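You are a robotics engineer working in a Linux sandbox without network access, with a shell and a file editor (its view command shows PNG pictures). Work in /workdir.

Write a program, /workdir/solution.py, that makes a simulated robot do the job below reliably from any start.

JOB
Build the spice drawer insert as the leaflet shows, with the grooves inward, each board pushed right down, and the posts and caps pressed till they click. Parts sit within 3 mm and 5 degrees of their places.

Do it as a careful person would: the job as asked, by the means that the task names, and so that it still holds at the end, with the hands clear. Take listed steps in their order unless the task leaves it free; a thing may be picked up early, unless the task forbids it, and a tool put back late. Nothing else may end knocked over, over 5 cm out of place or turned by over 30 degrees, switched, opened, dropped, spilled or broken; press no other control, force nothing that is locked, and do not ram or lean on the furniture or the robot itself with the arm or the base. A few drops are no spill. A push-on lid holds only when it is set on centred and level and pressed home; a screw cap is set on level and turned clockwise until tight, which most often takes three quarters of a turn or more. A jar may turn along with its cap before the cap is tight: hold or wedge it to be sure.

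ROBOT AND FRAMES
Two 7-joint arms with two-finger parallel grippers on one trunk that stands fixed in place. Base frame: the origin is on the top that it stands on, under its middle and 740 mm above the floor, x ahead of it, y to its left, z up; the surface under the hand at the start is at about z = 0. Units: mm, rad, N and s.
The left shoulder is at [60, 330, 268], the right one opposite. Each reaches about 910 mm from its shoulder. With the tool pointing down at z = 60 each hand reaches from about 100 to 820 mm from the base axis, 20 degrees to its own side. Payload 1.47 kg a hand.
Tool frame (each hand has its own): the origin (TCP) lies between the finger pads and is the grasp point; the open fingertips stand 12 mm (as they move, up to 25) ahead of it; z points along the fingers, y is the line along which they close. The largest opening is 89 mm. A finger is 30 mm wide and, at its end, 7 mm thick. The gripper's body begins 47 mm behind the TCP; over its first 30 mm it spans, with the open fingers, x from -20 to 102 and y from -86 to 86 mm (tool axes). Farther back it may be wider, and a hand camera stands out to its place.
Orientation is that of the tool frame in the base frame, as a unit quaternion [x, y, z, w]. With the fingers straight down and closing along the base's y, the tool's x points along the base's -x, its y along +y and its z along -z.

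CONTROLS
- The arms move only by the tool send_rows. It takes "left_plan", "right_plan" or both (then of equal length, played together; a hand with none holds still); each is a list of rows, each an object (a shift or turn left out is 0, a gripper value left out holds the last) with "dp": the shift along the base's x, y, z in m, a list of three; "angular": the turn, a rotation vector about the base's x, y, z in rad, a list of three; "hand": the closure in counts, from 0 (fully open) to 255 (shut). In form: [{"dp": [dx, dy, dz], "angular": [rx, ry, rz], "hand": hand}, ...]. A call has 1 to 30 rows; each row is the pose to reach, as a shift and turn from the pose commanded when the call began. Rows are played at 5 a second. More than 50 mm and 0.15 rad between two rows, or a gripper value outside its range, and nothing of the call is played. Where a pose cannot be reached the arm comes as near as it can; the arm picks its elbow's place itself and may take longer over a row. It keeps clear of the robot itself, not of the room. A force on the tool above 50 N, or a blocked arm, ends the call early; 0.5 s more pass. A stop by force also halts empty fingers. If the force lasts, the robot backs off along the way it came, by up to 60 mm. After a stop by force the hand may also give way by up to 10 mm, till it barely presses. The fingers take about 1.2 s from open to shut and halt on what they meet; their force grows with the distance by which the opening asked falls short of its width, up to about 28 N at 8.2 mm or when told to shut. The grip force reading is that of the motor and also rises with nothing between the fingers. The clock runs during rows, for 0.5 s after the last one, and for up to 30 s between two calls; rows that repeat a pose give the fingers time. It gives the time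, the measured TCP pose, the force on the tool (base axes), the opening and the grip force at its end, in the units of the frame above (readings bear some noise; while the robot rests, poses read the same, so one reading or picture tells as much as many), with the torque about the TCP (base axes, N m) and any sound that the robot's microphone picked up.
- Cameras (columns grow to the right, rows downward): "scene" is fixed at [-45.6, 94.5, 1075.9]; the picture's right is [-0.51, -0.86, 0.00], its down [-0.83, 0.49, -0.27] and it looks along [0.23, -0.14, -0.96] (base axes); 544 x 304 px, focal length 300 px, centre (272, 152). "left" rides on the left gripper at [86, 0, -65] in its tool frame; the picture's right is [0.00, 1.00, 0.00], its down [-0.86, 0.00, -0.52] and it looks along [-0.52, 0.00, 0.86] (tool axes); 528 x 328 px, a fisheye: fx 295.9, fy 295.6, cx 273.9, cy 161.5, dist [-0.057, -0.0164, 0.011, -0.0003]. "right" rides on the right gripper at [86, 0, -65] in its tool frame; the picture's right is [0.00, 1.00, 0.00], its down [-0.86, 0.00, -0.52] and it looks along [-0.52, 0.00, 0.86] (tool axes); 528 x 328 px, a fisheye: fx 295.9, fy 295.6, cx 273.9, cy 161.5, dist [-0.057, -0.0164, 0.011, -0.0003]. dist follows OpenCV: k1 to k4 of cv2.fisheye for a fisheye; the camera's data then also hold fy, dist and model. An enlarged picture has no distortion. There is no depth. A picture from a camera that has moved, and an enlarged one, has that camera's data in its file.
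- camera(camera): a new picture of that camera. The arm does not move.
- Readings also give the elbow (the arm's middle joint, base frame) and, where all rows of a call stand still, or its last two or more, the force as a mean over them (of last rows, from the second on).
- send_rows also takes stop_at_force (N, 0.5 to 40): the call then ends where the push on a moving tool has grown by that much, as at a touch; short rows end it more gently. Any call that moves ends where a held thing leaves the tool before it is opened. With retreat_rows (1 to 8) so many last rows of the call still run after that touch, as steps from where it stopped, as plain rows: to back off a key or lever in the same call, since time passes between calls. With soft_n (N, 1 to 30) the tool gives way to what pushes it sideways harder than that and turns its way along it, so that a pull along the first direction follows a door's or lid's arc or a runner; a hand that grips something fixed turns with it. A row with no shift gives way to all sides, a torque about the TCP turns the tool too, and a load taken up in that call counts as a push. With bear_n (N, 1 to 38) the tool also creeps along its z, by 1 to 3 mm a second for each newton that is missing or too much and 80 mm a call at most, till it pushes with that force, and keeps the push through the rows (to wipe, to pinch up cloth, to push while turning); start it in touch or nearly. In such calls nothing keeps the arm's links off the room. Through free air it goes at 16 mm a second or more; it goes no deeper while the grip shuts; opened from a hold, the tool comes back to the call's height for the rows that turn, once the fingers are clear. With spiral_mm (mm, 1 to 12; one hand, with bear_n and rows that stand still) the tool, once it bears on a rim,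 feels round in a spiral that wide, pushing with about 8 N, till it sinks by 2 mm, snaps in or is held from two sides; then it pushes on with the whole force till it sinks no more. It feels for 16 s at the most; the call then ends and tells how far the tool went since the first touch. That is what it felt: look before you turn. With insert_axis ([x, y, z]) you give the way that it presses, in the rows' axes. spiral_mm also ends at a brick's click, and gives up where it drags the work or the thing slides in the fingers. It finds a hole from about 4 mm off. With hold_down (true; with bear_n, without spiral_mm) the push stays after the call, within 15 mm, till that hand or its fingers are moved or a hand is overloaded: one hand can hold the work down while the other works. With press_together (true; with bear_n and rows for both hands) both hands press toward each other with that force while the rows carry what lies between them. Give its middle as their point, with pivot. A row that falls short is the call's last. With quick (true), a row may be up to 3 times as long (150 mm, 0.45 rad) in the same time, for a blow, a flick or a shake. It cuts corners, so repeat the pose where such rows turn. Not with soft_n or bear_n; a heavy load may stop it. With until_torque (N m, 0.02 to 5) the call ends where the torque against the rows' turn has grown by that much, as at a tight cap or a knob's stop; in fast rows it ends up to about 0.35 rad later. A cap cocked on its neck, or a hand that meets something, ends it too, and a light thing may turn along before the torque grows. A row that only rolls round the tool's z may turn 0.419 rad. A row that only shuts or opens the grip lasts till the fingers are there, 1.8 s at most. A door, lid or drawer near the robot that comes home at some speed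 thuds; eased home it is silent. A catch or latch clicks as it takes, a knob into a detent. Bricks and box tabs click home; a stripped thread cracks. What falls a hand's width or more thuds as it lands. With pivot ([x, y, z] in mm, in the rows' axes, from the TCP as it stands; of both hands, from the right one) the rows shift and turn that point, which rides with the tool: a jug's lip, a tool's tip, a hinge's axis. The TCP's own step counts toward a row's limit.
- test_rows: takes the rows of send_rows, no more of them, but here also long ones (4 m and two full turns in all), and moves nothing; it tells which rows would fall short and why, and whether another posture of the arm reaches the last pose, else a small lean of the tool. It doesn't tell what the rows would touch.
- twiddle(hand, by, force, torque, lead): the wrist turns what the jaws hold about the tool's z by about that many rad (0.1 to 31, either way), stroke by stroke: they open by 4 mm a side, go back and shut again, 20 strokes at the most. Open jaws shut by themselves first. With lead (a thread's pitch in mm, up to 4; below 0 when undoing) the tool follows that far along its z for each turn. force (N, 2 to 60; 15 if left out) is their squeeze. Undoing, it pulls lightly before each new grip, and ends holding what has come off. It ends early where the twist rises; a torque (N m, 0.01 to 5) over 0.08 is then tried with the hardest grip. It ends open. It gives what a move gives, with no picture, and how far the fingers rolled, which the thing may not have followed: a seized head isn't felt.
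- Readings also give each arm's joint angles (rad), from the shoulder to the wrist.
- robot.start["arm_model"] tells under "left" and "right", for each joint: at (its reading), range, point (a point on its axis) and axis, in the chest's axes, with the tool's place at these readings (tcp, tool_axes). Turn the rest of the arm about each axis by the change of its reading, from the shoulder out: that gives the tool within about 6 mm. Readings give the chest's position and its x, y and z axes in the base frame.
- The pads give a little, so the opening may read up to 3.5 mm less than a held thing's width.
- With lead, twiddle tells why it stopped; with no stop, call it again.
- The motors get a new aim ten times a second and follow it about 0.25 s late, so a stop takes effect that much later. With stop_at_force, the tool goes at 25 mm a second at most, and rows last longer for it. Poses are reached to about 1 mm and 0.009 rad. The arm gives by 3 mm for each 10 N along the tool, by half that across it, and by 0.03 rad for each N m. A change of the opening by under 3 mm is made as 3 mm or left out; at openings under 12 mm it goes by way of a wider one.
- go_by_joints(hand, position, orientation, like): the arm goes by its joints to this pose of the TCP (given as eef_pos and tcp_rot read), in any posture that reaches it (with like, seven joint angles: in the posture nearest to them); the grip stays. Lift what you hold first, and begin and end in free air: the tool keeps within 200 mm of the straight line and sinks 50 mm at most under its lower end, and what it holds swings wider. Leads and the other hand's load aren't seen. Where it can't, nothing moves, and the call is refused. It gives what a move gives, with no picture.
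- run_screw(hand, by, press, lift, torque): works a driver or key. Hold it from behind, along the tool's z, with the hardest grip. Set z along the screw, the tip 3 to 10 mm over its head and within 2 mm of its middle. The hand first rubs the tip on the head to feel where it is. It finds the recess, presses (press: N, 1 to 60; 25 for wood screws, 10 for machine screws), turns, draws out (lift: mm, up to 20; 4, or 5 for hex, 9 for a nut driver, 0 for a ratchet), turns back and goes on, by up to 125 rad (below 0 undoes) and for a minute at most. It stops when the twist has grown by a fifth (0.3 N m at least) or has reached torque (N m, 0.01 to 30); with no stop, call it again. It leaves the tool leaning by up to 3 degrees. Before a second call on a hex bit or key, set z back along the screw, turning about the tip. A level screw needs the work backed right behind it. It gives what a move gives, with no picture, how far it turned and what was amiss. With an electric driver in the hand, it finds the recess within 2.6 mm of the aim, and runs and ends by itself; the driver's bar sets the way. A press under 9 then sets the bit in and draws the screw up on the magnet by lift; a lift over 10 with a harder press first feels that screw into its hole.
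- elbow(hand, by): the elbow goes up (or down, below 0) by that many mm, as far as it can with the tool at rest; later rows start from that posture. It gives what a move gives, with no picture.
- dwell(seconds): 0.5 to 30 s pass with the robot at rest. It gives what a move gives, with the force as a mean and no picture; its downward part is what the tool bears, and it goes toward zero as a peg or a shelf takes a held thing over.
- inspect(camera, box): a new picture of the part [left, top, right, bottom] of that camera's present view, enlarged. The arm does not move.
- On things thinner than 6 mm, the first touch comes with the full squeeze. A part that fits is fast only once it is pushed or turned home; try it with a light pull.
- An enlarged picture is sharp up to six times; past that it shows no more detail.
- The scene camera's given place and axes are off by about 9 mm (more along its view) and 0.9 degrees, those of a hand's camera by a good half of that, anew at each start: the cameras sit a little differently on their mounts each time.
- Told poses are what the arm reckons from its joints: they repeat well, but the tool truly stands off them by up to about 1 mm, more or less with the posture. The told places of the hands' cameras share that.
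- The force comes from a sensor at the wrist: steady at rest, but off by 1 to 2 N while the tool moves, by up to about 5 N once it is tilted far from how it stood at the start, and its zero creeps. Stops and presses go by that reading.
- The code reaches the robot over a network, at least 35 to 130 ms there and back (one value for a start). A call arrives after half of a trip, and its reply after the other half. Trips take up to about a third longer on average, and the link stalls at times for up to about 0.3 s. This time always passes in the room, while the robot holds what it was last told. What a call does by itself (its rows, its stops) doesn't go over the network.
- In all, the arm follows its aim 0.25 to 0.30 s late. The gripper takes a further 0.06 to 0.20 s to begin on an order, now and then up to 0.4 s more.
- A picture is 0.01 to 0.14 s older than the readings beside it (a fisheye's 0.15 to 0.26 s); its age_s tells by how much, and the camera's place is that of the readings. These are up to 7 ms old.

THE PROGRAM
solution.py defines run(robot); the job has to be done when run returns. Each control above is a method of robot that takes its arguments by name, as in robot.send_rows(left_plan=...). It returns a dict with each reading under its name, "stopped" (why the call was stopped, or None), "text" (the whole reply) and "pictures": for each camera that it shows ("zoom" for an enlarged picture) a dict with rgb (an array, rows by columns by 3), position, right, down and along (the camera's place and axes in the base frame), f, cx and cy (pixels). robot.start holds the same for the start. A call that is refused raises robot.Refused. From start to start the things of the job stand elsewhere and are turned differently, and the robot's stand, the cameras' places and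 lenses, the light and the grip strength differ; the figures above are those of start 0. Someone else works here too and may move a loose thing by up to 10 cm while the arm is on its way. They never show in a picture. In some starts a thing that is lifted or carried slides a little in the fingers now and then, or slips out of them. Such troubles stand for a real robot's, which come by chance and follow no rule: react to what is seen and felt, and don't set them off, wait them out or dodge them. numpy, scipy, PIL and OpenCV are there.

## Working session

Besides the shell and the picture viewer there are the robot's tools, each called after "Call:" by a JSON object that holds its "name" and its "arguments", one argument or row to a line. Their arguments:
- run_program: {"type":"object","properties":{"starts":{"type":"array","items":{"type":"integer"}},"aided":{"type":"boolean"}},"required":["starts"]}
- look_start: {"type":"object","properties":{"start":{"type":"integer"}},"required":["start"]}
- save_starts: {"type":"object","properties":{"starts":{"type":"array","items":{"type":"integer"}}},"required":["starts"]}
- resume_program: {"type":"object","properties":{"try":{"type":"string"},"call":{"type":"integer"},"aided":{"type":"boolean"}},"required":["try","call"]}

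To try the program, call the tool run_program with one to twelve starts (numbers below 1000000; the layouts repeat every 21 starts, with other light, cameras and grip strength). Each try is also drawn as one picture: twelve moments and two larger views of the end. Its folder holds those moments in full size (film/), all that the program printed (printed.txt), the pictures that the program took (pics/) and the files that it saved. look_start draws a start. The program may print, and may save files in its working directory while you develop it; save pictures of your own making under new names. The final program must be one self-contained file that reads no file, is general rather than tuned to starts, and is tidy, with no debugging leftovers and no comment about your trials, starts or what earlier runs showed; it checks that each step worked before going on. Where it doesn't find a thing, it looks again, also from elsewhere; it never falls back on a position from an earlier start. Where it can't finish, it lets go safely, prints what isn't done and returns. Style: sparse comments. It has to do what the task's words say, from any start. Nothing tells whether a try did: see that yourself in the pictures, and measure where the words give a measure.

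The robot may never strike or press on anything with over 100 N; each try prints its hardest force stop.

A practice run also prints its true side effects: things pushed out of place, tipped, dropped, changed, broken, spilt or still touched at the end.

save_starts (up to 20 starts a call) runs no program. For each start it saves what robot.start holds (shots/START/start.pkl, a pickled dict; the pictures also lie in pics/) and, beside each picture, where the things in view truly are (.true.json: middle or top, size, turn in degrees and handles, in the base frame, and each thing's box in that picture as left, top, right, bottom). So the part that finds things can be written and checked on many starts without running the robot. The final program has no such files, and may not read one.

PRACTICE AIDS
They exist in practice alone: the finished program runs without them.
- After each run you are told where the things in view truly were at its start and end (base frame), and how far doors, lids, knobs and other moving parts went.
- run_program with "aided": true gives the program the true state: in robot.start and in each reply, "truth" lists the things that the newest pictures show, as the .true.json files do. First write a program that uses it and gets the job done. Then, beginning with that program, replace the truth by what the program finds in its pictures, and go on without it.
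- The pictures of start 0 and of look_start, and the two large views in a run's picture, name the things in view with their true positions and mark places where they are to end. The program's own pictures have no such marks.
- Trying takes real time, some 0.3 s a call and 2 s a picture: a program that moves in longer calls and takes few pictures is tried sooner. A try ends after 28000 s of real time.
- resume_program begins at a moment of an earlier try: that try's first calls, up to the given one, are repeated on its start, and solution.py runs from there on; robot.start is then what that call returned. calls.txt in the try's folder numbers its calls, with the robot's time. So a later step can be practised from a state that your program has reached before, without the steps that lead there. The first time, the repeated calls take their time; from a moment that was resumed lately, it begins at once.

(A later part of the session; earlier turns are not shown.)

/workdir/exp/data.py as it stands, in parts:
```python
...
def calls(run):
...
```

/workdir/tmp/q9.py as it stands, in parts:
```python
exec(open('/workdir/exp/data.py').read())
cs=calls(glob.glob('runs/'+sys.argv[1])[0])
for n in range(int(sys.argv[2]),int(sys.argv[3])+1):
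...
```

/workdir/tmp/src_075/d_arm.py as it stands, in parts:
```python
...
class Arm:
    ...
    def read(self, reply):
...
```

```bash
cd /workdir; grep -n "STEP 13" runs/075_start92/log.txt | head -1; awk '/STEP 13/{f=1} f' runs/075_start92/log.txt | cut -c1-190 | head -150
```

```text
291:970 1217s STEP 13 cap
970 1217s STEP 13 cap
975 1222s lower -1.1 [ 0.  -0.2  0.5] [0.   0.03 0.01] False
976 1223s press 86.1 [-1.5 -0.3  5.1] False [0.3 0.3]
977 1224s press 86.1 [-4.5 -1.4 11.1] False [0.5 0.5]
978 1225s press 86.1 [-2.4 -1.9 14. ] False [0.5 0.5]
979 1226s press 86.1 [-1.  -4.8 16. ] False [0.2 0.8]
980 1227s press 86.1 [-3.4 -1.  18.4] False [0.2 0.4]
981 1228s press 86.1 [-1.1 -1.3 19. ] False [0.2 0.4]
982 1228s press 86.1 [-2.2 -1.3 21.7] False [0.2 0.5]
982 1228s home short divider -1.2 21.7 False
984 1231s STEP 13 cap
986 1231s plan right cap 0 [0.  0.5 0. ] [ 236. -642.] [90. -0. -0.] [-92.  -0.  -0.]
991 1238s identify Cap 1.03 0.98 0 90
991 1238s examine cap 1 [1.69 0.41 0.  ]
996 1244s grip cap 27 26.8 [0.24 0.49 0.11] [ 0.4 -0.1 -0.2]
1003 1255s track [-0.    0.56  0.  ] -0.08 0.81
1003 1255s align [  0.14   0.   -41.22] [-2.25 -4.33  0.48]
1007 1260s track [ 0.03 -0.08  0.  ] -0.1 0.8
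1007 1260s align [ 0.21 -0.44  0.11] [-2.52 -4.13 -1.13]
1008 1262s lower 1.5 [-0.1 -0.6  1.1] [-0.04  0.09  0.  ] False
1009 1262s press 96.2 [-0.7 -2.4  5.4] False [0. 0.]
1010 1263s press 96.1 [-0.5 -3.3  9.5] False [-0.1  0. ]
1011 1264s press 96.0 [-2.9 -3.5 16. ] False [-0.2  0. ]
1012 1265s     heard: snap
1012 1265s press 94.9 [-1.  -3.3 17.8] True [-0.6 -0.3]
1016 1270s STEP 14 cap
1192 1310s lower 8.9 [ 0.6 -0.2  0.7] [0.   0.17 0.  ] False
1192 1310s drag cap [ 403.8  -566.22    0.  ] False 240 [-12.5  -21.65   0.  ]
1193 1311s press 39.3 [0.1 0.3 2.6] False [ 1.3 -0.8]
1194 1312s press 39.3 [1.5 0.7 3.9] False [ 1.3 -0.8]
1195 1313s press 39.3 [2.3 0.9 5.3] False [ 0.8 -1.2]
1196 1313s press 39.2 [-1.1  0.1 10.1] False [ 0.8 -1.2]
1197 1315s dragged [ 392.57 -586.69   39.26] [2.  2.8 9.1]
1226 1318s plan right cap 6 [3.8 0.5 2. ] [ 473. -594.] [180.  45.  -0.] [58. 45. -0.]
1231 1326s identify Cap 1.01 0.92 0 180
1231 1326s examine cap 1 [ 0.32 -1.88  0.  ]
1236 1333s grip cap 27 26.4 [0.27 0.21 0.25] [0.8 0.2 0.7]
1308 1354s SETBACK the right hand cannot get to its place
1309 1355s STEP 14 cap
1313 1362s lower 17.2 [0.9 0.2 0.6] [-0.02  0.11  0.05] False
1388 1365s plan right cap 17 [1.2 0.5 8.2] [ 392. -587.] [180. -15.  -0.] [178. -15.   0.]
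1393 1381s identify Cap 1.02 0.95 0 180
1393 1381s examine cap 1 [-0.58 -0.53  0.  ]
1398 1388s grip cap 27 26.8 [ 0.03 -0.07  0.08] [ 0.8 -0.2 -0.2]
1445 1405s SETBACK the right hand cannot get to its place
1446 1406s STEP 14 cap
1451 1415s lower 18.0 [ 0.9 -0.3 -0.4] [0.04 0.13 0.03] False
1637 1463s lower 8.8 [ 0.5 -0.4  0.6] [0.07 0.12 0.01] False
1637 1463s drag cap [ 361.8  -644.22    0.  ] False 120 [-12.5   21.65   0.  ]
1638 1464s press 39.1 [ 0.5 -0.1  2.3] False [ 0.3 -0.3]
1639 1465s press 39.1 [-0.5  0.8  4.9] False [ 0.3 -0.3]
1640 1466s press 39.1 [-0.9  1.4  6.9] False [ 0.5 -0.5]
1641 1467s dragged [ 350.98 -625.5    39.27] [ 1.8 -2.2  5.9]
1670 1470s plan right cap 6 [6.8 0.5 2. ] [ 417. -494.] [120.  45.   0.] [58. 45. -0.]
1675 1478s identify Cap 1.02 0.98 0 120
1675 1478s examine cap 1 [-0.05  0.22  0.  ]
1680 1485s grip cap 27 26.8 [ 0.23 -0.32  0.08] [ 0.7 -0.5  0.1]
1717 1501s refused go_by_joints it found no way there; nothing moved
1752 1508s refused go_by_joints it found no way there; nothing moved
1752 1508s SETBACK the right hand cannot get to its place
1756 1510s refused go_by_joints it found no way there; nothing moved
1759 1513s     right hand out of reach, approached as far as the arm can: row 1
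1769 1522s base [-0.08 -0.16  0.  ] 0.2 [0.82, 0.82, 0.82, 0.82]
1769 1522s STEP 14 cap
1773 1532s lower 17.9 [0.9 0.  0.4] [0.02 0.11 0.04] False
1806 1551s plan left cap 5 [6.8 0.5 0.6] [493.  60.] [180.  45.  -0.] [28. 45. -0.]
1811 1559s identify Cap 1.02 0.94 0 180
1811 1559s examine cap 1 [ 0.73 -0.35  0.  ]
1816 1566s grip cap 27 0.0 [0.37 0.08 0.25] [-0.7  0.  -1.4]
1816 1566s SETBACK the fingers did not close on a cap
1851 1611s base [-0.31 -0.05  0.  ] -0.0 [0.8, 0.8, 0.22, 0.14]
1851 1611s loose [('capC', 3)]
1851 1611s STEP 14 cap
1853 1611s plan right cap 0 [5.5 0.6 0.6] [ 353. -624.] [180. -30.  -0.] [178. -30.   0.]
1858 1633s identify Cap 1.03 0.96 0 180
1858 1633s examine cap 1 [-1.23 -1.38  0.  ]
1863 1641s grip cap 27 26.4 [ 0.09 -0.07  0.2 ] [ 0.7 -0.6 -0.4]
1935 1662s SETBACK the right hand cannot get to its place
1936 1663s STEP 14 cap
1941 1672s lower 17.7 [ 0.7 -0.5  0.4] [0.07 0.15 0.07] False
2032 1675s plan right cap 21 [7.2 0.5 8.2] [ 420. -500.] [120. -15.  -0.] [-167.  -15.    0.]
2037 1694s identify Cap 1.03 0.98 0 120
2037 1694s examine cap 1 [ 0.41 -0.41  0.  ]
2042 1702s grip cap 27 26.4 [ 0.67 -0.44  0.23] [ 0.8 -0.3 -0.4]
2090 1720s SETBACK the right hand cannot get to its place
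2103 1732s base [ 0.43 -0.    0.  ] 0.0 [0.83, 0.83, 0.83, 0.83]
2103 1732s STEP 14 cap
2107 1741s lower 17.8 [ 0.4 -0.2  0.5] [0.06 0.13 0.04] False
2222 1744s plan right cap 27 [10.2  0.5  8.1] [ 420. -500.] [120. -15.  -0.] [178. -15.  -0.]
2227 1767s identify Cap 1.01 0.98 0 120
2227 1767s examine cap 1 [-0.22  0.07  0.  ]
2232 1774s grip cap 27 26.4 [-0.2  -0.32  0.23] [ 0.7 -0.6 -0.2]
2238 1780s track [-0.29  0.34  0.  ] 0.05 0.82
2238 1780s align [ -0.28   0.78 -40.57] [5.4  0.66 2.23]
2242 1785s track [0.01 0.05 0.  ] 0.02 0.83
2242 1785s align [ 0.53  0.13 -0.22] [-1.09  1.46  2.62]
2243 1787s lower 1.3 [ 0.  -0.6  0.8] [ 0.08  0.13 -0.01] False
2244 1788s press 99.3 [-2.1 -1.1  5.5] False [0.1 0. ]
2245 1789s press 99.2 [-2.2 -1.5 10.7] False [0.1 0.1]
2246 1790s press 99.1 [-4.2 -2.2 16. ] False [0.1 0.2]
2247 1791s press 99.1 [-4.2 -2.1 16.1] False [0.1 0.2]
2248 1792s press 99.1 [-4.1 -2.2 15.9] False [0.1 0.2]
2249 1792s press 99.1 [-4.1 -2.1 16. ] False [0.1 0.2]
2250 1793s press 99.1 [-4.1 -2.2 15.9] False [0.1 0.2]
2251 1794s press 99.1 [-4.1 -2.  16. ] False [0.1 0.2]
2252 1795s press 99.1 [-4.1 -1.9 16.1] False [0.1 0.2]
2253 1796s press 99.1 [-4.1 -2.  16. ] False [0.1 0.2]
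2254 1797s press 99.1 [-4.1 -2.  16. ] False [0.1 0.2]
2255 1798s press 99.1 [-4.1 -2.  16. ] False [0.1 0.2]
2256 1799s press 99.1 [-4.1 -1.9 15.9] False [0.1 0.2]
2257 1799s press 99.1 [-4.  -1.9 16. ] False [0.1 0.2]
2258 1800s press 99.1 [-4.  -1.7 15.9] False [0.1 0.2]
2259 1801s press 99.1 [-4.  -1.9 15.9] False [0.1 0.2]
2260 1802s press 99.1 [-4.  -1.9 16. ] False [0.1 0.2]
2261 1803s press 99.1 [-4.1 -1.8 15.8] False [0.1 0.2]
2262 1804s press 99.1 [-4.  -1.8 15.9] False [0.1 0.2]
2263 1805s press 99.1 [-4.  -1.9 15.7] False [0.1 0.2]
2266 1809s STEP 15 cap
2271 1814s lower 0.7 [-0.1 -0.7  0.7] [ 0.09  0.07 -0.01] False
2272 1815s press 112.1 [ 1.  -0.9  4.2] False [-0.2 -0.2]
2273 1816s press 111.9 [ 0.  -0.9  7.5] False [ 0.1 -0.3]
2274 1817s press 111.9 [ 0.  -0.9  7.4] False [ 0.2 -0.2]
2275 1818s press 111.9 [ 0.2 -0.7  7.4] False [ 0.2 -0.2]
2276 1819s press 111.9 [ 0.1 -0.8  7.2] False [ 0.2 -0.2]
2277 1820s press 111.9 [ 0.1 -0.8  7.4] False [ 0.2 -0.2]
2278 1820s press 111.9 [ 0.  -0.9  7.2] False [ 0.2 -0.2]
2279 1821s press 111.9 [ 0.1 -0.8  7.2] False [ 0.2 -0.2]
2280 1822s press 111.9 [ 0.1 -0.7  7.3] False [ 0.2 -0.2]
2281 1823s press 111.9 [ 0.1 -0.9  7.3] False [ 0.2 -0.2]
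2282 1824s press 111.9 [ 0.1 -0.7  7.3] False [ 0.2 -0.2]
2283 1825s press 111.9 [ 0.1 -0.6  7.3] False [ 0.2 -0.2]
2284 1826s press 111.9 [ 0.2 -0.6  7.3] False [ 0.2 -0.2]
2285 1826s press 111.9 [ 0.2 -0.6  7.4] False [ 0.2 -0.2]
2286 1827s press 111.9 [ 0.1 -0.7  7.4] False [ 0.2 -0.2]
2287 1828s press 111.9 [ 0.  -0.7  7.2] False [ 0.2 -0.2]
2288 1829s press 111.9 [ 0.1 -0.6  7.4] False [ 0.2 -0.2]
2289 1830s press 111.9 [ 0.2 -0.8  7.3] False [ 0.2 -0.2]
2290 1831s press 111.9 [ 0.3 -0.6  7.3] False [ 0.2 -0.2]
2291 1832s press 111.9 [ 0.1 -0.7  7.3] False [ 0.2 -0.2]
2291 1832s home cap 0.4 7.3 False
2293 1836s SETBACK a cap was not felt on its seat
2327 1880s base [-0.1 -0.5  0. ] -0.1 [0.82, 0.82, 0.17]
2327 1880s loose [('capC', 2)]
2327 1880s STEP 15 cap
2332 1902s lower 0.7 [ 0.2 -0.6  0.8] [ 0.06  0.11 -0.01] False
2333 1902s press 112.1 [-0.2  0.1  5.1] False [ 0.1 -0.5]
2334 1903s press 112.0 [-1.2 -2.1  8.3] False [0.3 0. ]
2335 1904s press 112.0 [-1.3 -1.6  8.4] False [0.3 0.1]
2336 1905s press 112.0 [-1.2 -1.5  8.2] False [0.3 0.1]
2337 1906s press 112.0 [-1.3 -1.4  8.3] False [0.3 0.1]
```

```bash
cd /workdir && sed -n 411,722p src/f_job.py
```

```text
class Job(Bench):
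    """Takes the parts to their seats, one by one."""

    def __init__(self, robot):
        super().__init__(robot)
        self.tried, self.ready, self.settled = collections.Counter(), False, np.eye(4)

    def ranked(self, arm, relief, items, grip, opening):
        """The items, (cost, pose of the part, tag), at which the hand fits, the cheapest first."""
        choices = [Choice(cost + arm.strain(T @ grip), T @ grip, T, tag) for cost, T, tag in items]
        choices = [c._replace(cost=c.cost + relief.crowding(arm.points(c.tool, opening))) for c in choices if c.cost < np.inf]
        return sorted((c for c in choices if c.cost < np.inf), key=lambda c: c.cost)

    def holds(self, arm, relief, sources, grasp):
        """The ranked ways to use the grasp on one of the sources with nothing else between the jaws."""
        between = grid((-15, 16, -grasp.opening / 2, grasp.opening / 2), 3.0, tip_reach(grasp.opening) - 4)
        return [c for c in self.ranked(arm, relief, sources, grasp.pose, grasp.opening)
                if not (isinstance(c.tag.kind, Fallen) and inside(apply(c.tool, between), self.boxes(but=c.tag)).any())]

    @staticmethod
    def mark(arm, grasp):
        return arm.name, *np.round(grasp.pose[:3, 3] / 3)

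    def plan(self, things, targets):
        """The arm, the thing and the grasp with which it is best taken to one of the targets, or None."""
        relief, kind, options, leads = self.relief(), things[0].kind, [], {}
        sources = [(thing.doubt, thing.pose @ turn, thing) for thing in things for turn in kind.turns]
        for arm, grasp in itertools.product(self.arms, kind.grasps):
            picks = self.holds(arm, relief, sources, grasp)
            cost = grasp.cost + kind.hands[arm.name] + 3 * self.tried[self.mark(arm, grasp)]
            options.append((cost, arm, grasp, picks, picks and self.ranked(arm, relief, targets, grasp.pose, grasp.width + 9)))
        for _ in range(80):
            options = [option for option in options if option[3] and option[4]]
            if not options:
                break
            _c, arm, grasp, picks, places = min(options, key=lambda o: o[0] + o[3][0].cost + o[4][0].cost)
            self.park(self.arms[arm is self.left])
            if arm.wound():
                self.home(arm)
            key = picks[0].tool.tobytes() + arm.aim.tobytes()
            if key not in leads:
                leads[key] = self.approach(arm, picks[0].tool, grasp.opening, None, relief)
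            if not leads[key]:
                del picks[0]
            elif not self.approach(arm, places[0].tool, grasp.width + 9, Thing(kind, inv(grasp.pose)), relief, leads[key]):
                del places[0]
            else:
                thing = picks[0].tag
                thing.pose = picks[0].part
                log('plan', arm.name, kind.name, _, np.round([_c, picks[0].cost, places[0].cost], 1), np.round(picks[0].tool[:2, 3]), np.round(wrist_angles(picks[0].tool)), np.round(wrist_angles(places[0].tool)))
                return arm, thing, grasp
        return None

    @staticmethod
    def lifted(thing):
        return [(0, moved(thing.pose, dz=80), None)]

    def choose(self, kind, targets):
        """A plan for a part of the kind, which is first dragged into the open if need be."""
        things = [thing for thing in self.loose if thing.kind is kind]
        for k in range(3 if things else 0):
            choice = self.plan(things, targets)
            if choice:
                return choice
            awkward = (thing for thing in things if kind in (LYING, CAP, UPTURNED) or not self.plan([thing], self.lifted(thing)))
            if k == 2 or not any(self.drag(thing) for thing in awkward):
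                break
        raise Stuck(f'no {kind.name} can be taken')

    def pick(self, kind, targets):
        """Lifts a part of the kind so that it can be brought to one of the targets; gives the arm."""
        if self.busy():
            return self.busy()
        for _ in range(8):
            arm, thing, grasp = self.choose(kind, targets)
            T, mark = thing.pose @ grasp.pose, self.mark(arm, grasp)
            yaw, lean, _ = wrist_angles(T)
            self.tried[mark] += 1
            oblique = kind in (LYING, ON_EDGE) and lean < 1
            if not (oblique and self.visit(arm, view_pose(thing.pose[:3, 3], 190, yaw, 10), self.relief())):
                self.above(arm, T, 70 if isinstance(kind, Small) else 105, OPEN, grasp.opening)
            expected, seen = thing.pose, self.examine(arm, thing)
            if seen is None:
                self.loose.remove(thing)
                raise Lost(f'a {kind.name} is not where it was')
            thing.pose, T = seen, seen @ grasp.pose
            if not near(seen, expected, 8, 12):
                self.tried[mark] -= 1
            elif self.approach(arm, T, grasp.opening, None, self.relief()):
                break
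        else:
            raise Lost(f'a {kind.name} does not show clearly')
        arm.open_to(grasp.opening)
        if not near(arm.aim, T, 120, 15):
            self.go(arm, moved(T, dz=HOVER))
        self.loose.remove(thing)
        self.grasp(arm, thing, grasp)
        arm.follow([moved(arm.aim, dz=30)], 8)
        return arm

    def grasp(self, arm, thing, grasp, **options):
        """Goes down on the thing and shuts the fingers on it."""
        T = thing.pose @ grasp.pose
        arm.follow([moved(T, dz=42)])
        arm.follow([T], 5, stop_at_force=6)
        if not near(arm.pose, T, 3, 2):
            raise Lost(f'the fingers met something on the way to a {thing.kind.name}')
        pose = frame((inv(arm.pose) @ T)[:3, 3]) @ inv(grasp.pose)
        if grasp.width > 45:
            arm.open_to(grasp.width - grasp.slack - 9)
        if arm.width > grasp.width - grasp.slack - 6:
            arm.shut(**options)
        log('grip', thing.kind.name, round(grasp.width, 1), arm.width, (inv(arm.pose) @ T)[:3, 3], arm.force)
        if not -4.5 - grasp.slack < arm.width - grasp.width < 1.5 + grasp.slack:
            raise Lost(f'the fingers did not close on a {thing.kind.name}')
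        arm.load = Thing(thing.kind, moved(pose, dy=-pose[1, 3]))

    def touch(self, arm, thing, points, depth, shift=(0, 0, 0)):
        """Takes the shut fingertips to a point on the thing, or up to a depth below it, with room for the shift.

        Gives the tool pose that has them at that point.
        """
        others, tips = self.relief(but=thing), []
        for (k, point), yaw, lean in itertools.product(enumerate(points), range(0, 360, 15), (0, 10, -10, 20, -20)):
            T = tips_at(point, yaw, lean)
            if arm.strain(T) < np.inf:
                P = arm.points(T, 0)
                tips.append((k / 2 + abs(lean) / 4 + others.crowding(P) + others.crowding(P + shift), moved(T, dz=8), T))
        goal = self.hover(arm, tips, np.eye(4), 0, 35, 0).tag
        arm.shut()
        self.lower(arm, moved(goal, dz=-depth), 4)
        return goal

    def ways_out(self, thing, headings, lengths):
        """The shifts, by their headings from the thing's own, that nothing blocks; first those after which it is best taken.

        A lying post would roll if it went far to the side.
        """
        kind, relief, P, ways = thing.kind, self.relief(but=thing), skin(thing.boxes(), 6) + (0, 0, 2), []
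        for heading, length in itertools.product(headings, lengths):
            shift = rot('z', yaw_of(thing.pose) + heading) @ (length, 0, 0)
            blocked = [(relief.depths(P + t * shift, 2) > 0).mean() for t in (0, 0.4, 0.7, 1)]
            rolls = kind is LYING and length * abs(np.sin(np.radians(heading))) > 31
            if max(blocked) < blocked[0] + 0.03 and not rolls and self.inland(thing.pose[:3, 3], shift):
                poses = [(0, moved(thing.pose, *shift) @ turn, thing) for turn in kind.turns[::3]]
                ease = min((choice.cost + grasp.cost for arm, grasp in itertools.product(self.arms, kind.grasps[::1 + len(kind.grasps) // 50])
                            for choice in self.holds(arm, relief, poses, grasp)), default=30)
                room = min(self.room(thing.pose[:3, 3] + shift, relief), 150)
                ways.append((ease - room / 10 + length / 30 + 8 * self.tried['drag', heading], heading, shift))
        return [way[1:] for way in sorted(ways, key=lambda way: way[0])]

    def drag(self, thing):
        """Moves a part with the shut fingertips to where a hand can take it more easily; False if there is no such way.

        What lies flat is pulled along under them, and a board that stands or leans is pushed by its end.
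        """
        kind, (middle, half) = thing.kind, thing.boxes()[0]
        pushed = not isinstance(kind, Small) and not (isinstance(kind, Fallen) and kind.flat and kind.square)
        ways = self.ways_out(thing, (0, 180), (65,)) if pushed else self.ways_out(thing, range(0, 360, 30), (25, 55, 85))
        arms = sorted(self.arms, key=lambda arm: abs(norm(middle[:3, 3] - arm.shoulder) - 480))
        for (heading, shift), arm in itertools.product(ways[:3] if self.tried['drag'] < 5 else [], arms):
            if pushed:
                points = apply(middle, [((half[0] + 22) * (1 if heading else -1), 0, z) for z in (0, -8, 8, -15, 15)])
            else:
                points = apply(thing.pose, summit(kind) + [(x * half[0], y, 0) for x in (0, 0.5, -0.5) for y in (0, 4, -4)])
            try:
                self.touch(arm, thing, points, -2 if pushed else 10, shift * (1 + 0.1 * pushed))
            except Trouble:
                self.withdraw()
                continue
            log('drag', kind.name, thing.pose[:3, 3], pushed, heading, shift)
            self.tried.update(['drag', ('drag', heading)])
            start = arm.pose
            with contextlib.suppress(Short):
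                if not pushed:
                    self.press(arm, 8, arm.pose[2, 3] - 5)
                arm.follow([moved(arm.aim, *(shift * (1 + 0.1 * pushed)))], 5, stop_at_force=12 if pushed else 22)
            log('dragged', arm.pose[:3, 3], arm.force)
            thing.pose = moved(thing.pose, *(shift * min(1, norm(gap(start, arm.pose)[0]) / norm(shift))))
            arm.follow([moved(arm.aim, *(-0.05 * shift * pushed + (0, 0, 5)))])
            arm.rise(55)
            return True
        return False

    @staticmethod
    def room(point, relief):
        """How far the point is from all that rises above a finger's reach, with low things counting as farther off."""
        P = grid(around(frame(point), 150), 6.0, point[2]).reshape(-1, 3)
        heights = relief.depths(P, 2)
        return np.min(norm(P - point) * (1 + 60 / heights.clip(1)), where=heights > 3, initial=150)

    def hover(self, arm, targets, grip, opening, height, hand=None):
        """Takes the hand to a height above the target that suits best, and gives that choice."""
        relief = self.relief()
        self.park(self.arms[arm is self.left])
        for _ in range(2):
            choices = self.ranked(arm, relief, targets, grip, opening)
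            for choice in choices[:12] + choices[12::len(choices) // 12 + 1]:
                if self.approach(arm, choice.tool, opening, arm.load, relief):
                    self.above(arm, choice.tool, height, hand, hand)
                    arm.clicked = False
                    return choice
            self.home(arm)
        raise Trouble(f'the {arm.name} hand cannot get to its place')

    def bring(self, arm, targets, height):
        arm.load.doubt = 1
        return self.hover(arm, targets, inv(arm.load.pose), arm.width + 9, height).tag

    def seats(self, kind, seat):
        return [(0, self.base @ seat @ turn, seat @ turn) for turn in kind.turns]

    def spots(self, kind, near_to, count, cork=True):
        """Free places for a part, each in twelve turns: on the cork or on the table, whichever is wished for first."""
        relief, body = self.relief(), skin(posed(kind.rest, kind.body), 8)
        body = np.concatenate([body + (x, y, 2) for x, y in rect(18, 18)] + [body + (0, 0, 2)])
        inner = [self.base @ flat(x, y) for y in (0, 45, -45) for x in (0, 50, -50, 85, -85)]
        outer = sorted((flat(x, y) for x in range(180, 520, 40) for y in range(-660, 330, 40)), key=lambda T: norm(gap(T, near_to)[0]))
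        poses = (T @ flat(0, 0, yaw) for T in (inner + outer if cork else outer + inner) for yaw in range(0, 360, 30))
        free = (T @ kind.rest for T in poses if relief.depth(apply(T, body * (1, 1, 0) + (0, 0, 2)), 2) < 0)
        return list(itertools.islice(free, count))

    def places(self, kind, near_to):
        """Targets for setting a part down as it is."""
        spots = self.spots(kind, near_to, 300, cork=isinstance(kind, Small))
        return [(k / 24, T, resting(kind, T)) for k, T in enumerate(spots)]

    def align(self, arm, seat, height):
        """Brings the load to a height above its seat, going by what the camera shows; gives the tool's final goal."""
        for _ in range(3):
            view, load = arm.look(), arm.load
            if not self.track(view.without(load)):
                raise Lost('the base is not where it was')
            if load.kind in BOARDS:
                log('in hand', *gap(load.pose, load.kind.in_hand(view, load.pose)) * np.array([[1], [1000]]), data=(load.kind.name, load.pose))
                load.pose = load.kind.in_hand(view, load.pose)
            goal = self.base @ seat @ inv(load.pose)
            d, w = gap(arm.pose, moved(goal, dz=height))
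            log('align', d, 1000 * w)
            if np.abs(d).max() > 3:
                arm.follow([at_height(goal, arm.aim[2, 3])], 15)
                if arm.follow([moved(goal, dz=height)], 5, stop_at_force=3):
                    raise Trouble(f'a {load.kind.name} met something above its seat')
                continue
            step = np.r_[d, w] * (np.abs(np.r_[d, w]) > (0.75, 0.75, 3, 0.007, 0.007, 0.0055))
            if not step.any():
                break
            arm.send([nudged(arm.aim, step)])
        return moved(arm.aim, dz=goal[2, 3] - arm.pose[2, 3])

    def lower(self, arm, goal, force, step=5):
        """Goes down toward the goal until something resists; gives the height that is left."""
        arm.follow([moved(goal, dz=-2)], step, stop_at_force=force)
        log('lower', round(arm.pose[2, 3] - goal[2, 3], 1), arm.force, arm.torque, arm.clicked)
        return arm.pose[2, 3] - goal[2, 3]

    def rub(self, arm, middle, radius, start):
        """Rubs the load round a circle on what it rests on."""
        middle = at_height(middle, arm.pose[2, 3] - 3)
        arm.send([middle] + [moved(middle, *(rot('z', start + a) @ (radius, 0, 0))) for a in range(0, 361, 30)] + [middle])
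        log('rub', radius, round(middle[2, 3] + 3 - arm.pose[2, 3], 1), arm.force)

    def sink(self, arm, kind, goal):
        """Lowers a post or a cap to its catch, rubbing it round in growing circles while it rests on the rim."""
        for k, (radius, start) in enumerate(RUBS):
            height = self.lower(arm, goal, 5)
            if height < kind.rim - 3.5 or arm.clicked:
                return True
            if height > kind.rim + 3:
                break
            goal = goal if k else at_height(arm.aim, goal[2, 3])
            self.rub(arm, goal, radius, start)
        return False

    def slide(self, arm, goal, axes):
        """Lowers a board in its grooves, too gently to wedge it. Where it comes to rest, it hops to the sides until it passes."""
        height, k = self.lower(arm, goal, 5, 1.3), 0
        while height > 8 and k < len(HOPS):
            aside = moved(goal, *(axes[:, :2] @ HOPS[k]))
            lifted = at_height(aside, arm.pose[2, 3] + 5)
            arm.send([at_height(arm.aim, lifted[2, 3]), lifted, lifted])
            log('hop', HOPS[k])
            ledge, height, k = height, self.lower(arm, aside, 5, 1.3), k + 1
            if height < ledge - 5:
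                goal, k = aside, 0
        return height <= 8

    def yielded(self, arm, dz, drift=np.zeros(2)):
        """Moves up or down a little, against a drift or a force to the side, so that what is pressed stays upright."""
        side = arm.force[:2] / 2.5 * (np.abs(arm.force[:2]) > 2) - drift * (np.abs(drift) > 1)
        arm.send([moved(arm.aim, *side.clip(-1.2, 1.2), dz)])

    def press(self, arm, force, lowest):
        """Presses down in steps up to the force, or only lightly once there has been a click."""
        start = arm.pose
        for _ in range(20):
            force = min(force, 15) if arm.clicked else force
            if arm.force[2] > force - 2 or arm.pose[2, 3] < lowest:
                break
            try:
                self.yielded(arm, -np.clip((force - arm.force[2]) / 8, 1.2, 2.2), gap(start, arm.pose)[0][:2])
            except Trouble:
                if not arm.clicked:
                    raise
            log('press', round(arm.pose[2, 3], 1), arm.force, arm.clicked, gap(start, arm.pose)[0][:2])

    def release(self, arm, height=70):
        arm.load = None
        for _ in range(3):
            if arm.force[2] > 8:
```

```bash
cd /workdir && sed -n 781,990p src/f_job.py
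```

```text
        self.put_down(self.pick(kind, targets), targets)

    def level(self, arm):
        """Rests a board on a flat place, which levels it in the fingers, and lets go if it has slid far in them."""
        kind = arm.load.kind
        choice = self.hover(arm, [(k / 12, T, None) for k, T in enumerate(self.spots(kind, arm.pose, 72))],
                            inv(arm.load.pose), arm.width + 9, 45)
        self.lower(arm, moved(choice.tool, dz=-6), 7)
        for _ in range(3):
            self.press(arm, 16, choice.tool[2, 3] - 12)
        if arm.force[2] < 9:
            raise Trouble('a board did not come to rest')
        held = arm.pose @ arm.load.pose
        T = flat(held[0, 3], held[1, 3], yaw_of(held), choice.part[2, 3])
        log('levelled', round(held[2, 3] - T[2, 3], 1))
        if abs(held[2, 3] - T[2, 3]) > 6:
            self.loose.append(Thing(kind, T, doubt=-5))
            return self.release(arm)
        arm.load = Thing(kind, inv(arm.pose) @ T)
        arm.rise(20)

    @contextlib.contextmanager
    def fitting(self, arm, thing):
        """Lists the thing as fitted once it has left the fingers; one that slips out may well have dropped into its seat."""
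        try:
            yield
        finally:
            if not arm.load:
                self.fitted.append(thing)

    def fit_board(self, kind, seat):
        if self.busy() and self.busy().load.doubt:
            self.level(self.busy())
        arm = self.pick(kind, self.seats(kind, seat))
        thing = Thing(kind, self.bring(arm, self.seats(kind, seat), 95), doubt=1)
        goal = self.align(arm, thing.pose, 70)
        self.tried['entry'] += 1
        goal = Entry(arm, goal).run(1.2 * (self.tried['entry'] % 2 == 0))
        with self.fitting(arm, thing):
            if not self.slide(arm, goal, (self.base @ thing.pose)[:3, :3]):
                raise Trouble(f'a {kind.name} stuck on its way down')
            self.press(arm, 14, goal[2, 3] - 4)
            thing.doubt = abs(arm.pose[2, 3] - goal[2, 3]) > 1.2 or arm.force[2] < 8
            self.release(arm)

    def fit_small(self, kind, seat):
        """Presses a post into its socket, or a cap onto its post."""
        arm = self.busy()
        if arm and arm.load.doubt:
            self.put_down(arm)
        for _ in range(4):
            if kind is STANDING and not any(thing and thing.kind is kind for thing in self.loose + [arm.load for arm in self.arms]):
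                self.stand_post()
        arm = self.pick(kind, self.seats(kind, seat))
        thing = Thing(kind, self.bring(arm, self.seats(kind, seat), kind.rim + 45), doubt=3)
        with self.fitting(arm, thing):
            goal = self.align(arm, thing.pose, kind.rim + 4)
            if not self.sink(arm, kind, goal):
                raise Trouble(f'a {kind.name} did not go in')
            self.press(arm, 40, goal[2, 3] - kind.give)
            if not arm.clicked and arm.force[2] < 5:
                raise Lost(f'a {kind.name} found no seat')
            self.release(arm)
            thing.doubt *= not arm.clicked

    def press_home(self, thing):
        """Presses a part that may not be home with the shut fingertips, which also feel whether it is there at all."""
        arm, kind, board = self.right, thing.kind, thing.kind in BOARDS
        goal = self.touch(arm, thing, apply(self.base @ thing.pose, [summit(kind)]), 0)
        seated = arm.pose[2, 3] < goal[2, 3] + 6 or not board and self.sink(arm, kind, goal)
        touched = arm.aim
        if seated:
            self.press(arm, 22 if board else 47, goal[2, 3] - 4)
        height, force = arm.pose[2, 3] - goal[2, 3], arm.force[2]
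        log('home', kind.name, round(height, 1), force, arm.clicked)
        arm.follow([touched], 4)
        arm.rise(60)
        if not arm.clicked and (not seated or force < 10):
            self.tried['miss'] += 1
            if self.tried['miss'] % 2 == 0:
                self.fitted.remove(thing)
            raise Lost(f'a {kind.name} was not felt on its seat')
        if not arm.clicked and (height > 2.5 or force < (18 if board else 42)):
            raise Trouble(f'a {kind.name} is not home')
        thing.doubt = 0 if arm.clicked else thing.doubt - 1

    def pushes(self, arm, wanted):
        """Fingertip poses beside the base, each with a shift through its middle that takes its corners away from the column."""
        relief, found = Relief(self.ground, [b for thing in self.loose for b in thing.boxes()]), []
        rim = skin([box((-150, -110, 6), (150, 110, 6))], 5)
        rim = rim[~within(np.eye(4), rim, 149, 109)]

        def room(T):
            return min(norm(apply(T, np.c_[SOCKETS, np.zeros(4)])[:, :2] - arm.shoulder[:2]).min(), 150)

        def clear(T):
            return (relief.depth(apply(T, rim), 6) < 0 and relief.depth(apply(T, rim * (1, 1, 2)), 12) < 0
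                    and all(relief.depth(apply(blend(self.base, T, t), rim), 2) < 0 for t in (0.5, 0.75)))

        log('room', round(room(self.base)))
        sides = ((0, 150), (90, 110), (180, 150), (270, 110)) if room(self.base) < wanted else ()
        for (side, half), slant, length in itertools.product(sides, (0, 12, -12, 24, -24), range(14, 45, 6)):
            edge, out = self.base @ flat(0, 0, side, 3 - BASE_TOP), rot('z', slant)[:, 0]
            shift = -length * edge[:3, :3] @ out
            gain = room(moved(self.base, *shift)) - room(self.base) - length / 10
            for yaw, lean in itertools.product((90, -90), (0, 10, -10, 20, -20)) if gain > 8 and clear(moved(self.base, *shift)) else ():
                T = edge @ tips_at(out * (half + 17) / out[0], yaw, lean)
                cost = abs(lean) / 10 + abs(slant) / 12 - gain / 3 + relief.crowding(arm.points(T, 0) + shift)
                found.append((cost, T, shift * (1 + 5 / length)))
        return [(c.cost, c.tool, c.tag) for c in self.ranked(arm, self.relief(), found, np.eye(4), 0)]

    def make_room(self, arm):
        """Pushes the base a little with the shut fingertips where a corner lies too close to the arm's column."""
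        for wanted in (125, 118, 110):
            self.settled, pushes = self.base, self.pushes(arm, wanted)
            if not pushes:
                break
            _, T, _, shift = self.hover(arm, pushes, np.eye(4), 0, 30, 0)
            arm.shut()
            if self.lower(arm, moved(T, dz=2), 4) < 2:
                arm.follow([moved(arm.aim, *shift)], 5, stop_at_force=15)
                log('pushed', shift, gap(T, arm.pose)[0], arm.force)
                self.base = moved(self.base, *(gap(T, arm.pose)[0][:2] * (1 - 5 / norm(shift))))
            arm.follow([moved(arm.aim, *(-4 * shift / norm(shift)))])
            arm.rise(40)
            self.find_base(self.overlook(arm, 0))
        self.settled = self.base

    def withdraw(self):
        """Lifts the hands out of whatever they were doing, the empty one first."""
        for arm in sorted(self.arms, key=lambda arm: arm.load is not None):
            if not arm.parked:
                if not arm.load:
                    arm.open_to(min(arm.width + 10, OPEN))
                arm.rise(np.clip((170 if arm.load else 330) - arm.aim[2, 3], 5, 90))

    def persist(self, action):
        """Does the action, and after a setback looks round as need be and does it again."""
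        lost, searches = False, 0
        for k, turn in enumerate(TURNS):
            try:
                if k:
                    self.withdraw()
                if lost or k % 3 == 0 < k and self.ready:
                    self.take_stock(turn)
                if k % 4 == 0 < k and self.busy():
                    self.put_down(self.busy())
                return action(turn)
            except Trouble as why:
                print('setback:', why)
                log('SETBACK', why)
                trouble, lost = why, isinstance(why, Lost) and self.ready
                searches += isinstance(why, Stuck)
                if searches > 4:
                    break
                if not isinstance(why, Stuck):
                    places = [arm.pose[:2, 3] for arm in self.arms if not arm.parked]
                    self.trail = places + [p for p in self.trail[:3] if all(norm(p - q) > 50 for q in places)]
        raise trouble

    def step(self):
        if self.fitted and self.fitted[-1].doubt:
            return self.press_home(self.fitted[-1])
        for thing in [self.busy().load] if self.busy() else self.loose[:]:
            if isinstance(thing.kind, Fallen):
                with contextlib.suppress(Stuck):
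                    return self.recover(thing)
            if thing.kind in RIGHTED:
                return self.turn_cap(thing.kind)
        if not self.busy() and not near(self.base, self.settled, 15, 5):
            self.make_room(self.right)
        kind, seat = STEPS[len(self.fitted)]
        (self.fit_board if kind in BOARDS else self.fit_small)(kind, seat)
        self.tried.clear()

    def undone(self):
        return STEPS[sum(not thing.doubt for thing in self.fitted):]

    def build(self):
        if not self.ready:
            self.wake()
            self.persist(self.get_to_know)
        self.ready = True
        for _ in range(4 * len(STEPS)):
            if self.undone():
                self.persist(lambda _: self.step())

    def finish(self):
        """Sets down what is still held, takes the hands away and says what is left to do."""
        for action in (self.withdraw, lambda: self.busy() and self.put_down(self.busy()),
                       lambda: self.park(self.left), lambda: self.park(self.right)):
            with contextlib.suppress(Trouble):
                action()
        left = collections.Counter(kind.name for kind, _ in self.undone())
        print('not fitted: ' + ', '.join(f'{n} x {name}' for name, n in left.items()) if left else 'the insert is built')


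def run(robot):
    job = Job(robot)
    try:
        job.build()
    except Trouble as why:
        print('gave up:', why)
        log('TROUBLE', why)
    job.finish()
```

```bash
cd /workdir && grep -v "press\|track\|align\|identify\|lower\|in hand" runs/075_start92/log.txt | cut -c1-170 | head -70; ls -d runs/*_start8 runs/*_start29 runs/*_start50 runs/*_start71 2>/dev/null
```

```text
55 72s cal left 4 [ 251.49 -188.41   12.  ] 87.05 1.0 [ 2.26 -0.95 -1.58 -6.1  -2.16  3.67]
73 97s     right hand out of reach, approached as far as the arm can: row 1
82 108s     right hand out of reach, approached as far as the arm can: row 1
84 109s cal right 6 [ 251.06 -188.02   12.  ] 87.03 1.0 [  5.07  -0.11 -10.4   -0.66  -4.96  -2.53]
84 109s loose [('capC', 4), ('long dividerB', 2), ('long sideB', 2), ('postL', 3), ('postS', 1), ('short dividerB', 3), ('short sideB', 2)]
84 109s STEP 0 post
84 109s room 90
90 138s pushed [30.96 -1.61  0.  ] [30.69 -1.77 -0.13] [-2.2 -0.2  0.1]
95 145s     right hand out of reach, approached as far as the arm can: row 1
105 154s base [-5.59  0.81  0.  ] 0.3 [1.0, 1.0, 1.0, 1.0]
105 154s room 110
127 164s SETBACK the right hand cannot get to its place
129 166s STEP 0 post
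131 166s plan right post 0 [0.  0.5 0. ] [200. 189.] [-90.  -0.  -0.] [-93.  -0.  -0.]
136 173s examine post 1 (array([ 0.73,  0.45, -0.18]), 0.1)
141 180s grip post 22 22.0 [ 0.65 -0.55  0.09] [-0.4 -0.2  0.2]
153 196s rub 1.2 2.5 [-0.4  0.  -0.6]
159 201s     heard: snap
164 207s STEP 1 post
166 207s plan right post 0 [ 1.   0.9 20.1] [218. 271.] [180.  -0.  -0.] [-153.   -0.   -0.]
175 214s examine post 1 (array([1.87, 1.08, 0.  ]), 1.7)
180 221s grip post 22 22.0 [ 0.35  0.46 -0.02] [-0.3  0.1  0.1]
195 237s plan right post 2 [3.  4.3 3.8] [310. 241.] [ 10. -22.   0.] [147.  68.   0.]
201 247s examine post 1 (array([0.69, 2.48, 0.  ]), -1.0)
208 257s grip post 22 22.0 [ 0.67 -0.3   0.17] [-0.1  0.1  0.6]
223 277s plan left post 0 [1.5 0.9 0.3] [ 261. -195.] [ 27. -22.  -0.] [147.  68.   0.]
229 285s examine post 1 (array([ 0.49, -0.05,  0.  ]), 0.1)
236 294s grip post 22 22.0 [-0.29 -0.42 -0.47] [-0.4 -0.3  0.3]
247 316s     left hand out of reach, approached as far as the arm can: row 8 (row 8: joint 6, 7 at its end (1 is at the shoulder); short by 21.0 mm and 0.052 rad)
262 326s plan right post 0 [2.5 0.6 3.5] [ 273. -277.] [147. -30.  -0.] [177. -30.  -0.]
267 330s examine post 1 (array([ 0.27,  0.47, -0.32]), -0.4)
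272 338s grip post 22 22.0 [-0.04 -0.06 -0.07] [-0.3 -0.4 -0.5]
287 352s     heard: snap
291 358s STEP 2 post
295 362s plan left post 0 [1.5 1.  1.4] [288. -98.] [-153.  -22.   -0.] [148.  68.  -0.]
301 369s examine post 1 (array([0.69, 0.21, 0.  ]), 0.3)
308 378s grip post 22 22.0 [ 0.33  0.41 -0.06] [-0.1 -0.7 -0.2]
320 402s     left hand out of reach, approached as far as the arm can: row 1
325 409s plan right post 0 [1.2 0.6 0.4] [ 270. -276.] [148. -15.   0.] [-92. -15.   0.]
330 414s examine post 1 (array([ 0.06, -0.61,  0.11]), -0.0)
335 421s grip post 22 22.0 [ 0.15 -0.34 -0.07] [-0.2  0.  -0.1]
339 424s STOP stopped in row 6 (right hand): the held thing left the tool; the commanded pose is now the measured one
339 424s SETBACK a post slipped out of the fingers
372 465s     right hand out of reach, approached as far as the arm can: row 1
374 466s base [-0.66 -0.64  0.  ] -0.1 [0.98, 0.98, 0.44]
374 466s loose [('capC', 4), ('long dividerB', 2), ('long sideB', 2), ('postL', 2), ('short dividerB', 3), ('short sideB', 2)]
374 466s STEP 2 post
378 484s plan left post 0 [ 1.5  0.6 20. ] [524. 131.] [-160.   -0.   -0.] [117.  -0.  -0.]
383 490s examine post 1 (array([0.94, 0.71, 0.  ]), 2.2)
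388 498s grip post 22 22.0 [-0.44 -0.17  0.39] [-0.6 -0.3 -0.1]
399 520s     left hand out of reach, approached as far as the arm can: row 1
406 528s plan right post 0 [2.  1.2 0.3] [ 262. -173.] [117.  45.  -0.] [-153.  -45.   -0.]
410 538s     right hand out of reach, approached as far as the arm can: row 1
413 539s examine post 1 (array([-0.77,  1.19,  0.  ]), 0.1)
418 546s grip post 22 22.0 [-0.18 -0.49 -0.04] [0.  0.  0.3]
428 560s plan right post 0 [2.5 0.5 0.4] [ 229. -235.] [-153.  -30.   -0.] [-93. -30.   0.]
433 563s examine post 1 (array([ 0.94,  0.7 , -0.06]), -0.1)
438 570s grip post 22 22.0 [ 0.43 -0.05  0.18] [-0.4 -0.4 -0.5]
452 585s     heard: snap
455 589s STEP 3 post
457 589s plan right post 0 [ 3.1  1.2 20.4] [ 289. -337.] [-90.  25.  -0.] [-63.  25.  -0.]
462 594s examine post 1 (array([1.53, 6.11, 0.  ]), -0.5)
467 600s grip post 22 22.0 [-0.32  0.39  0.12] [-0.4  0.1 -0.5]
476 610s plan right post 0 [2.  1.  0.4] [ 280. -205.] [-63.  45.  -0.] [-123.  -45.    0.]
481 613s examine post 1 (array([ 0.31, -0.81,  0.  ]), 0.1)
486 620s grip post 22 22.0 [-0.21  0.06 -0.19] [-0.4 -0.2 -0.4]
496 635s plan right post 0 [1.2 2.1 0.1] [ 270. -276.] [-33.  15.  -0.] [-93.  15.  -0.]
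502 643s examine post 1 (array([ 0.84,  0.02, -1.79]), 0.3)
507 650s grip post 22 22.0 [ 0.06 -0.34  0.15] [-0.1  0.2 -0.2]
519 666s rub 1.2 2.5 [-0.2  0.3 -0.6]
runs/012_start8
runs/029_start8
runs/033_start8
runs/036_start8
runs/037_start8
runs/039_start8
runs/041_start29
runs/042_start29
runs/049_start50
runs/050_start50
runs/051_start50
runs/054_start50
runs/055_start50
runs/056_start50
runs/058_start50
runs/062_start71
runs/064_start8
```

```bash
cd /workdir && python - <<'EOF'
exec(open('/workdir/exp/data.py').read().replace('sys.argv','[]'))
cs=calls('runs/075_start92')
for n in (2245,2246,2247,2248,2273,2274):
    c=cs[n]; print(n,c[0],c[1]); print(c[2]['text'][:900].replace('\n',' | ')); print()
EOF
sed -n 1,58p src/d_arm.py
```

```text
2245 send_rows {'right_plan': [{'dp': [-0.0008400000000000034, 0.0, -0.0022000000000000027], 'angular': [0.0, 0.0, 0.0]}]}
t: 1788.8 | left_eef_pos: [290.4, 509.5, 330.1] | left_tcp_rot: [0.906, -0.423, 0.002, -0.002] | left_ft_force: [-0.9, 0.2, -0.7] | left_wrist_torque: [-0.03, -0.11, 0.0] | left_grip_width: 88.8 | left_grip_force: 0.1 | left_joint angles: [-0.244, -0.681, -0.29, 2.311, -0.18, 1.485, -1.33] | left_elbow: [-85.0, 309.0, 526.9] | right_eef_pos: [170.0, -321.8, 99.5] | right_tcp_rot: [0.991, -0.019, -0.13, -0.002] | right_ft_force: [-2.2, -1.5, 10.7] | right_wrist_torque: [0.06, 0.13, -0.01] | right_grip_width: 26.4 | right_grip_force: 27.8 | right_joint angles: [-0.272, -1.166, 0.41, 3.145, 0.351, 1.417, -0.218] | right_elbow: [-175.0, -241.9, 427.9] | right joints allow a turn about the tool's z of: [0.0, -0.349] | chest position: [0.1, 0.0, 268.1] | chest axes: [[1.0, 0.0, 0.0001], [0.0, 1.0, -0.0001], [-0.0001, 0.0001, 1.0]]

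2246 send_rows {'right_plan': [{'dp': [-0.0008799999999999955, 0.0, -0.0022000000000000027], 'angular': [0.0, 0.0, 0.0]}]}
t: 1789.8 | left_eef_pos: [290.4, 509.5, 330.1] | left_tcp_rot: [0.906, -0.423, 0.002, -0.002] | left_ft_force: [-1.1, 0.2, -0.6] | left_wrist_torque: [-0.03, -0.13, -0.01] | left_grip_width: 88.8 | left_grip_force: 0.0 | left_joint angles: [-0.244, -0.681, -0.29, 2.311, -0.18, 1.485, -1.33] | left_elbow: [-85.0, 309.0, 526.9] | right_eef_pos: [170.0, -321.7, 99.4] | right_tcp_rot: [0.991, -0.019, -0.13, -0.001] | right_ft_force: [-4.2, -2.2, 16.0] | right_wrist_torque: [0.06, 0.2, -0.01] | right_grip_width: 26.4 | right_grip_force: 28.0 | right_joint angles: [-0.271, -1.168, 0.412, 3.145, 0.351, 1.417, -0.216] | right_elbow: [-176.1, -243.0, 427.0] | right joints allow a turn about the tool's z of: [0.0, -0.349] | chest position: [0.1, 0.0, 268.1] | chest axes: [[1.0, 0.0, 0.0001], [0.0, 1.0, -0.0002], [-0.0001, 0.0002, 1.0]]

2247 send_rows {'right_plan': [{'dp': [-0.0011999999999999886, -0.0008799999999999955, -0.0022000000000000027], 'angular': [0.0, 0.0, 0.0]}]}
t: 1790.7 | left_eef_pos: [290.4, 509.5, 330.1] | left_tcp_rot: [0.906, -0.423, 0.002, -0.002] | left_ft_force: [-1.0, 0.2, -1.0] | left_wrist_torque: [-0.04, -0.13, -0.01] | left_grip_width: 88.8 | left_grip_force: 0.1 | left_joint angles: [-0.244, -0.681, -0.29, 2.311, -0.18, 1.485, -1.33] | left_elbow: [-85.0, 309.0, 526.9] | right_eef_pos: [170.0, -321.7, 99.4] | right_tcp_rot: [0.991, -0.019, -0.13, -0.001] | right_ft_force: [-4.2, -2.1, 16.1] | right_wrist_torque: [0.06, 0.2, -0.01] | right_grip_width: 26.4 | right_grip_force: 27.9 | right_joint angles: [-0.271, -1.168, 0.412, 3.145, 0.351, 1.417, -0.216] | right_elbow: [-176.1, -243.0, 427.0] | right joints allow a turn about the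 tool's z of: [0.0, -0.349] | chest position: [0.1, 0.0, 268.1] | chest axes: [[1.0, 0.0, 0.0001], [0.0, 1.0, -0.0002], [-0.0001, 0.0002, 1.0]]

2248 send_rows {'right_plan': [{'dp': [-0.0011999999999999886, -0.000839999999999975, -0.0022000000000000027], 'angular': [0.0, 0.0, 0.0]}]}
t: 1791.5 | left_eef_pos: [290.4, 509.5, 330.1] | left_tcp_rot: [0.906, -0.423, 0.002, -0.002] | left_ft_force: [-1.1, 0.1, -0.9] | left_wrist_torque: [-0.01, -0.13, 0.0] | left_grip_width: 88.8 | left_grip_force: 0.1 | left_joint angles: [-0.244, -0.681, -0.29, 2.311, -0.18, 1.485, -1.33] | left_elbow: [-85.0, 309.0, 526.9] | right_eef_pos: [170.0, -321.7, 99.4] | right_tcp_rot: [0.991, -0.019, -0.13, -0.001] | right_ft_force: [-4.1, -2.2, 15.9] | right_wrist_torque: [0.06, 0.2, -0.01] | right_grip_width: 26.4 | right_grip_force: 27.8 | right_joint angles: [-0.271, -1.168, 0.412, 3.145, 0.351, 1.417, -0.216] | right_elbow: [-176.1, -243.0, 427.0] | right joints allow a turn about the tool's z of: [0.0, -0.349] | chest position: [0.1, 0.0, 268.1] | chest axes: [[1.0, 0.0, 0.0001], [0.0, 1.0, -0.0002], [-0.0001, 0.0002, 1.0]]

2273 send_rows {'right_plan': [{'dp': [0.0, 0.0, -0.0022000000000000027], 'angular': [0.0, 0.0, 0.0]}]}
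t: 1816.1 | left_eef_pos: [290.4, 509.4, 330.1] | left_tcp_rot: [0.906, -0.423, 0.002, -0.002] | left_ft_force: [-0.8, 0.1, -1.0] | left_wrist_torque: [-0.01, -0.09, -0.01] | left_grip_width: 88.8 | left_grip_force: 0.0 | left_joint angles: [-0.244, -0.681, -0.29, 2.311, -0.18, 1.485, -1.33] | left_elbow: [-85.0, 309.0, 526.9] | right_eef_pos: [166.1, -322.2, 112.2] | right_tcp_rot: [0.985, 0.002, -0.17, 0.001] | right_ft_force: [0.0, -0.9, 7.5] | right_wrist_torque: [0.07, 0.04, -0.02] | right_grip_width: 0.0 | right_grip_force: 22.2 | right_joint angles: [-0.22, -1.04, 0.318, 3.079, 0.239, 1.435, -0.182] | right_elbow: [-158.1, -264.0, 459.0] | right joints allow a turn about the tool's z of: [0.0, -0.175] | chest position: [0.1, 0.0, 268.1] | chest axes: [[1.0, 0.0, 0.0], [0.0, 1.0, -0.0001], [0.0, 0.0001, 1.0]]

2274 send_rows {'right_plan': [{'dp': [0.0, 0.0, -0.0022000000000000027], 'angular': [0.0, 0.0, 0.0]}]}
t: 1816.9 | left_eef_pos: [290.4, 509.4, 330.1] | left_tcp_rot: [0.906, -0.423, 0.002, -0.002] | left_ft_force: [-0.8, 0.0, -0.9] | left_wrist_torque: [0.0, -0.09, -0.01] | left_grip_width: 88.8 | left_grip_force: 0.0 | left_joint angles: [-0.244, -0.681, -0.29, 2.311, -0.18, 1.485, -1.33] | left_elbow: [-85.0, 309.0, 526.9] | right_eef_pos: [166.2, -322.1, 112.2] | right_tcp_rot: [0.986, 0.002, -0.169, 0.001] | right_ft_force: [0.0, -0.9, 7.4] | right_wrist_torque: [0.09, 0.05, -0.02] | right_grip_width: 0.0 | right_grip_force: 22.3 | right_joint angles: [-0.22, -1.04, 0.318, 3.079, 0.239, 1.435, -0.182] | right_elbow: [-159.0, -264.0, 459.0] | right joints allow a turn about the tool's z of: [0.0, -0.175] | chest position: [0.1, 0.0, 268.1] | chest axes: [[1.0, 0.0, 0.0], [0.0, 1.0, -0.0001], [0.0, 0.0001, 1.0]]

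# ---------------------------------------------------------------- arms

class Arm:
    """One arm: keeps track of the commanded pose and turns paths into rows."""

    def __init__(self, robot, name):
        self.robot, self.name = robot, name
        self.side = 1 if name == 'left' else -1
        self.shoulder = np.add(robot.start['chest position'], robot.start['arm_model'][name]['point'][0])
        self.camera = Camera()
        self.offset, self.looks = np.zeros(6), 0
        self.load, self.parked, self.clicked = None, False, False
        self.read(robot.start)
        self.aim = self.pose

    def read(self, reply):
        key = self.name + '_'
        self.reading = frame(reply[key + 'eef_pos'], Rotation.from_quat(reply[key + 'tcp_rot']).as_matrix())
        self.pose = nudged(self.reading, self.offset)
        self.force = np.array(reply[key + 'ft_force'], float)
        self.torque = np.array(reply[key + 'wrist_torque'], float)
        self.width = float(reply[key + 'grip_width'])
        self.joints = np.array(reply[key + 'joint angles'], float)
        self.elbow = np.array(reply[key + 'elbow'], float)
        snap, pop = (reply['text'].partition('heard')[2].rfind(sound) for sound in ('snap', 'pop'))
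        self.clicked = self.clicked if snap == pop else snap > pop
        self.resting = False

    def rows(self, poses, hand=None):
        rows = []
        for T in poses:
            d, w = gap(self.aim, T)
            rows.append({'dp': (d / 1000).tolist(), 'angular': w.tolist()})
            if hand is not None:
                rows[-1]['hand'] = round(float(np.clip((88.7 - hand) / 0.3495, 0, 255)))
        return {self.name + '_plan': rows}

    def send(self, poses, hand=None, **options):
        """Plays one call; returns whether it ended at a touch that was asked for."""
        try:
            reply = self.robot.send_rows(**self.rows(poses, hand), **options)
        except self.robot.Refused as why:
            raise Trouble(f'a move was refused: {why}') from None
        self.read(reply)
        stop = reply['stopped'] or ''
        short = 'out of reach' in reply['text']
        self.aim = self.pose if stop or short or 'soft_n' in options else poses[-1]
        if self.load and ('left the tool' in stop or self.width < self.load.kind.width / 3):
            name, self.load = self.load.kind.name, None
            raise Lost(f'a {name} slipped out of the fingers')
        if 'left the tool' in stop:
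            return self.follow(poses[-1:], 14, hand=hand)
        if short:
            raise Short(f'the {self.name} arm fell short')
        if stop and 'as much as was asked' not in stop:
            raise Trouble(stop)
        return bool(stop)
```

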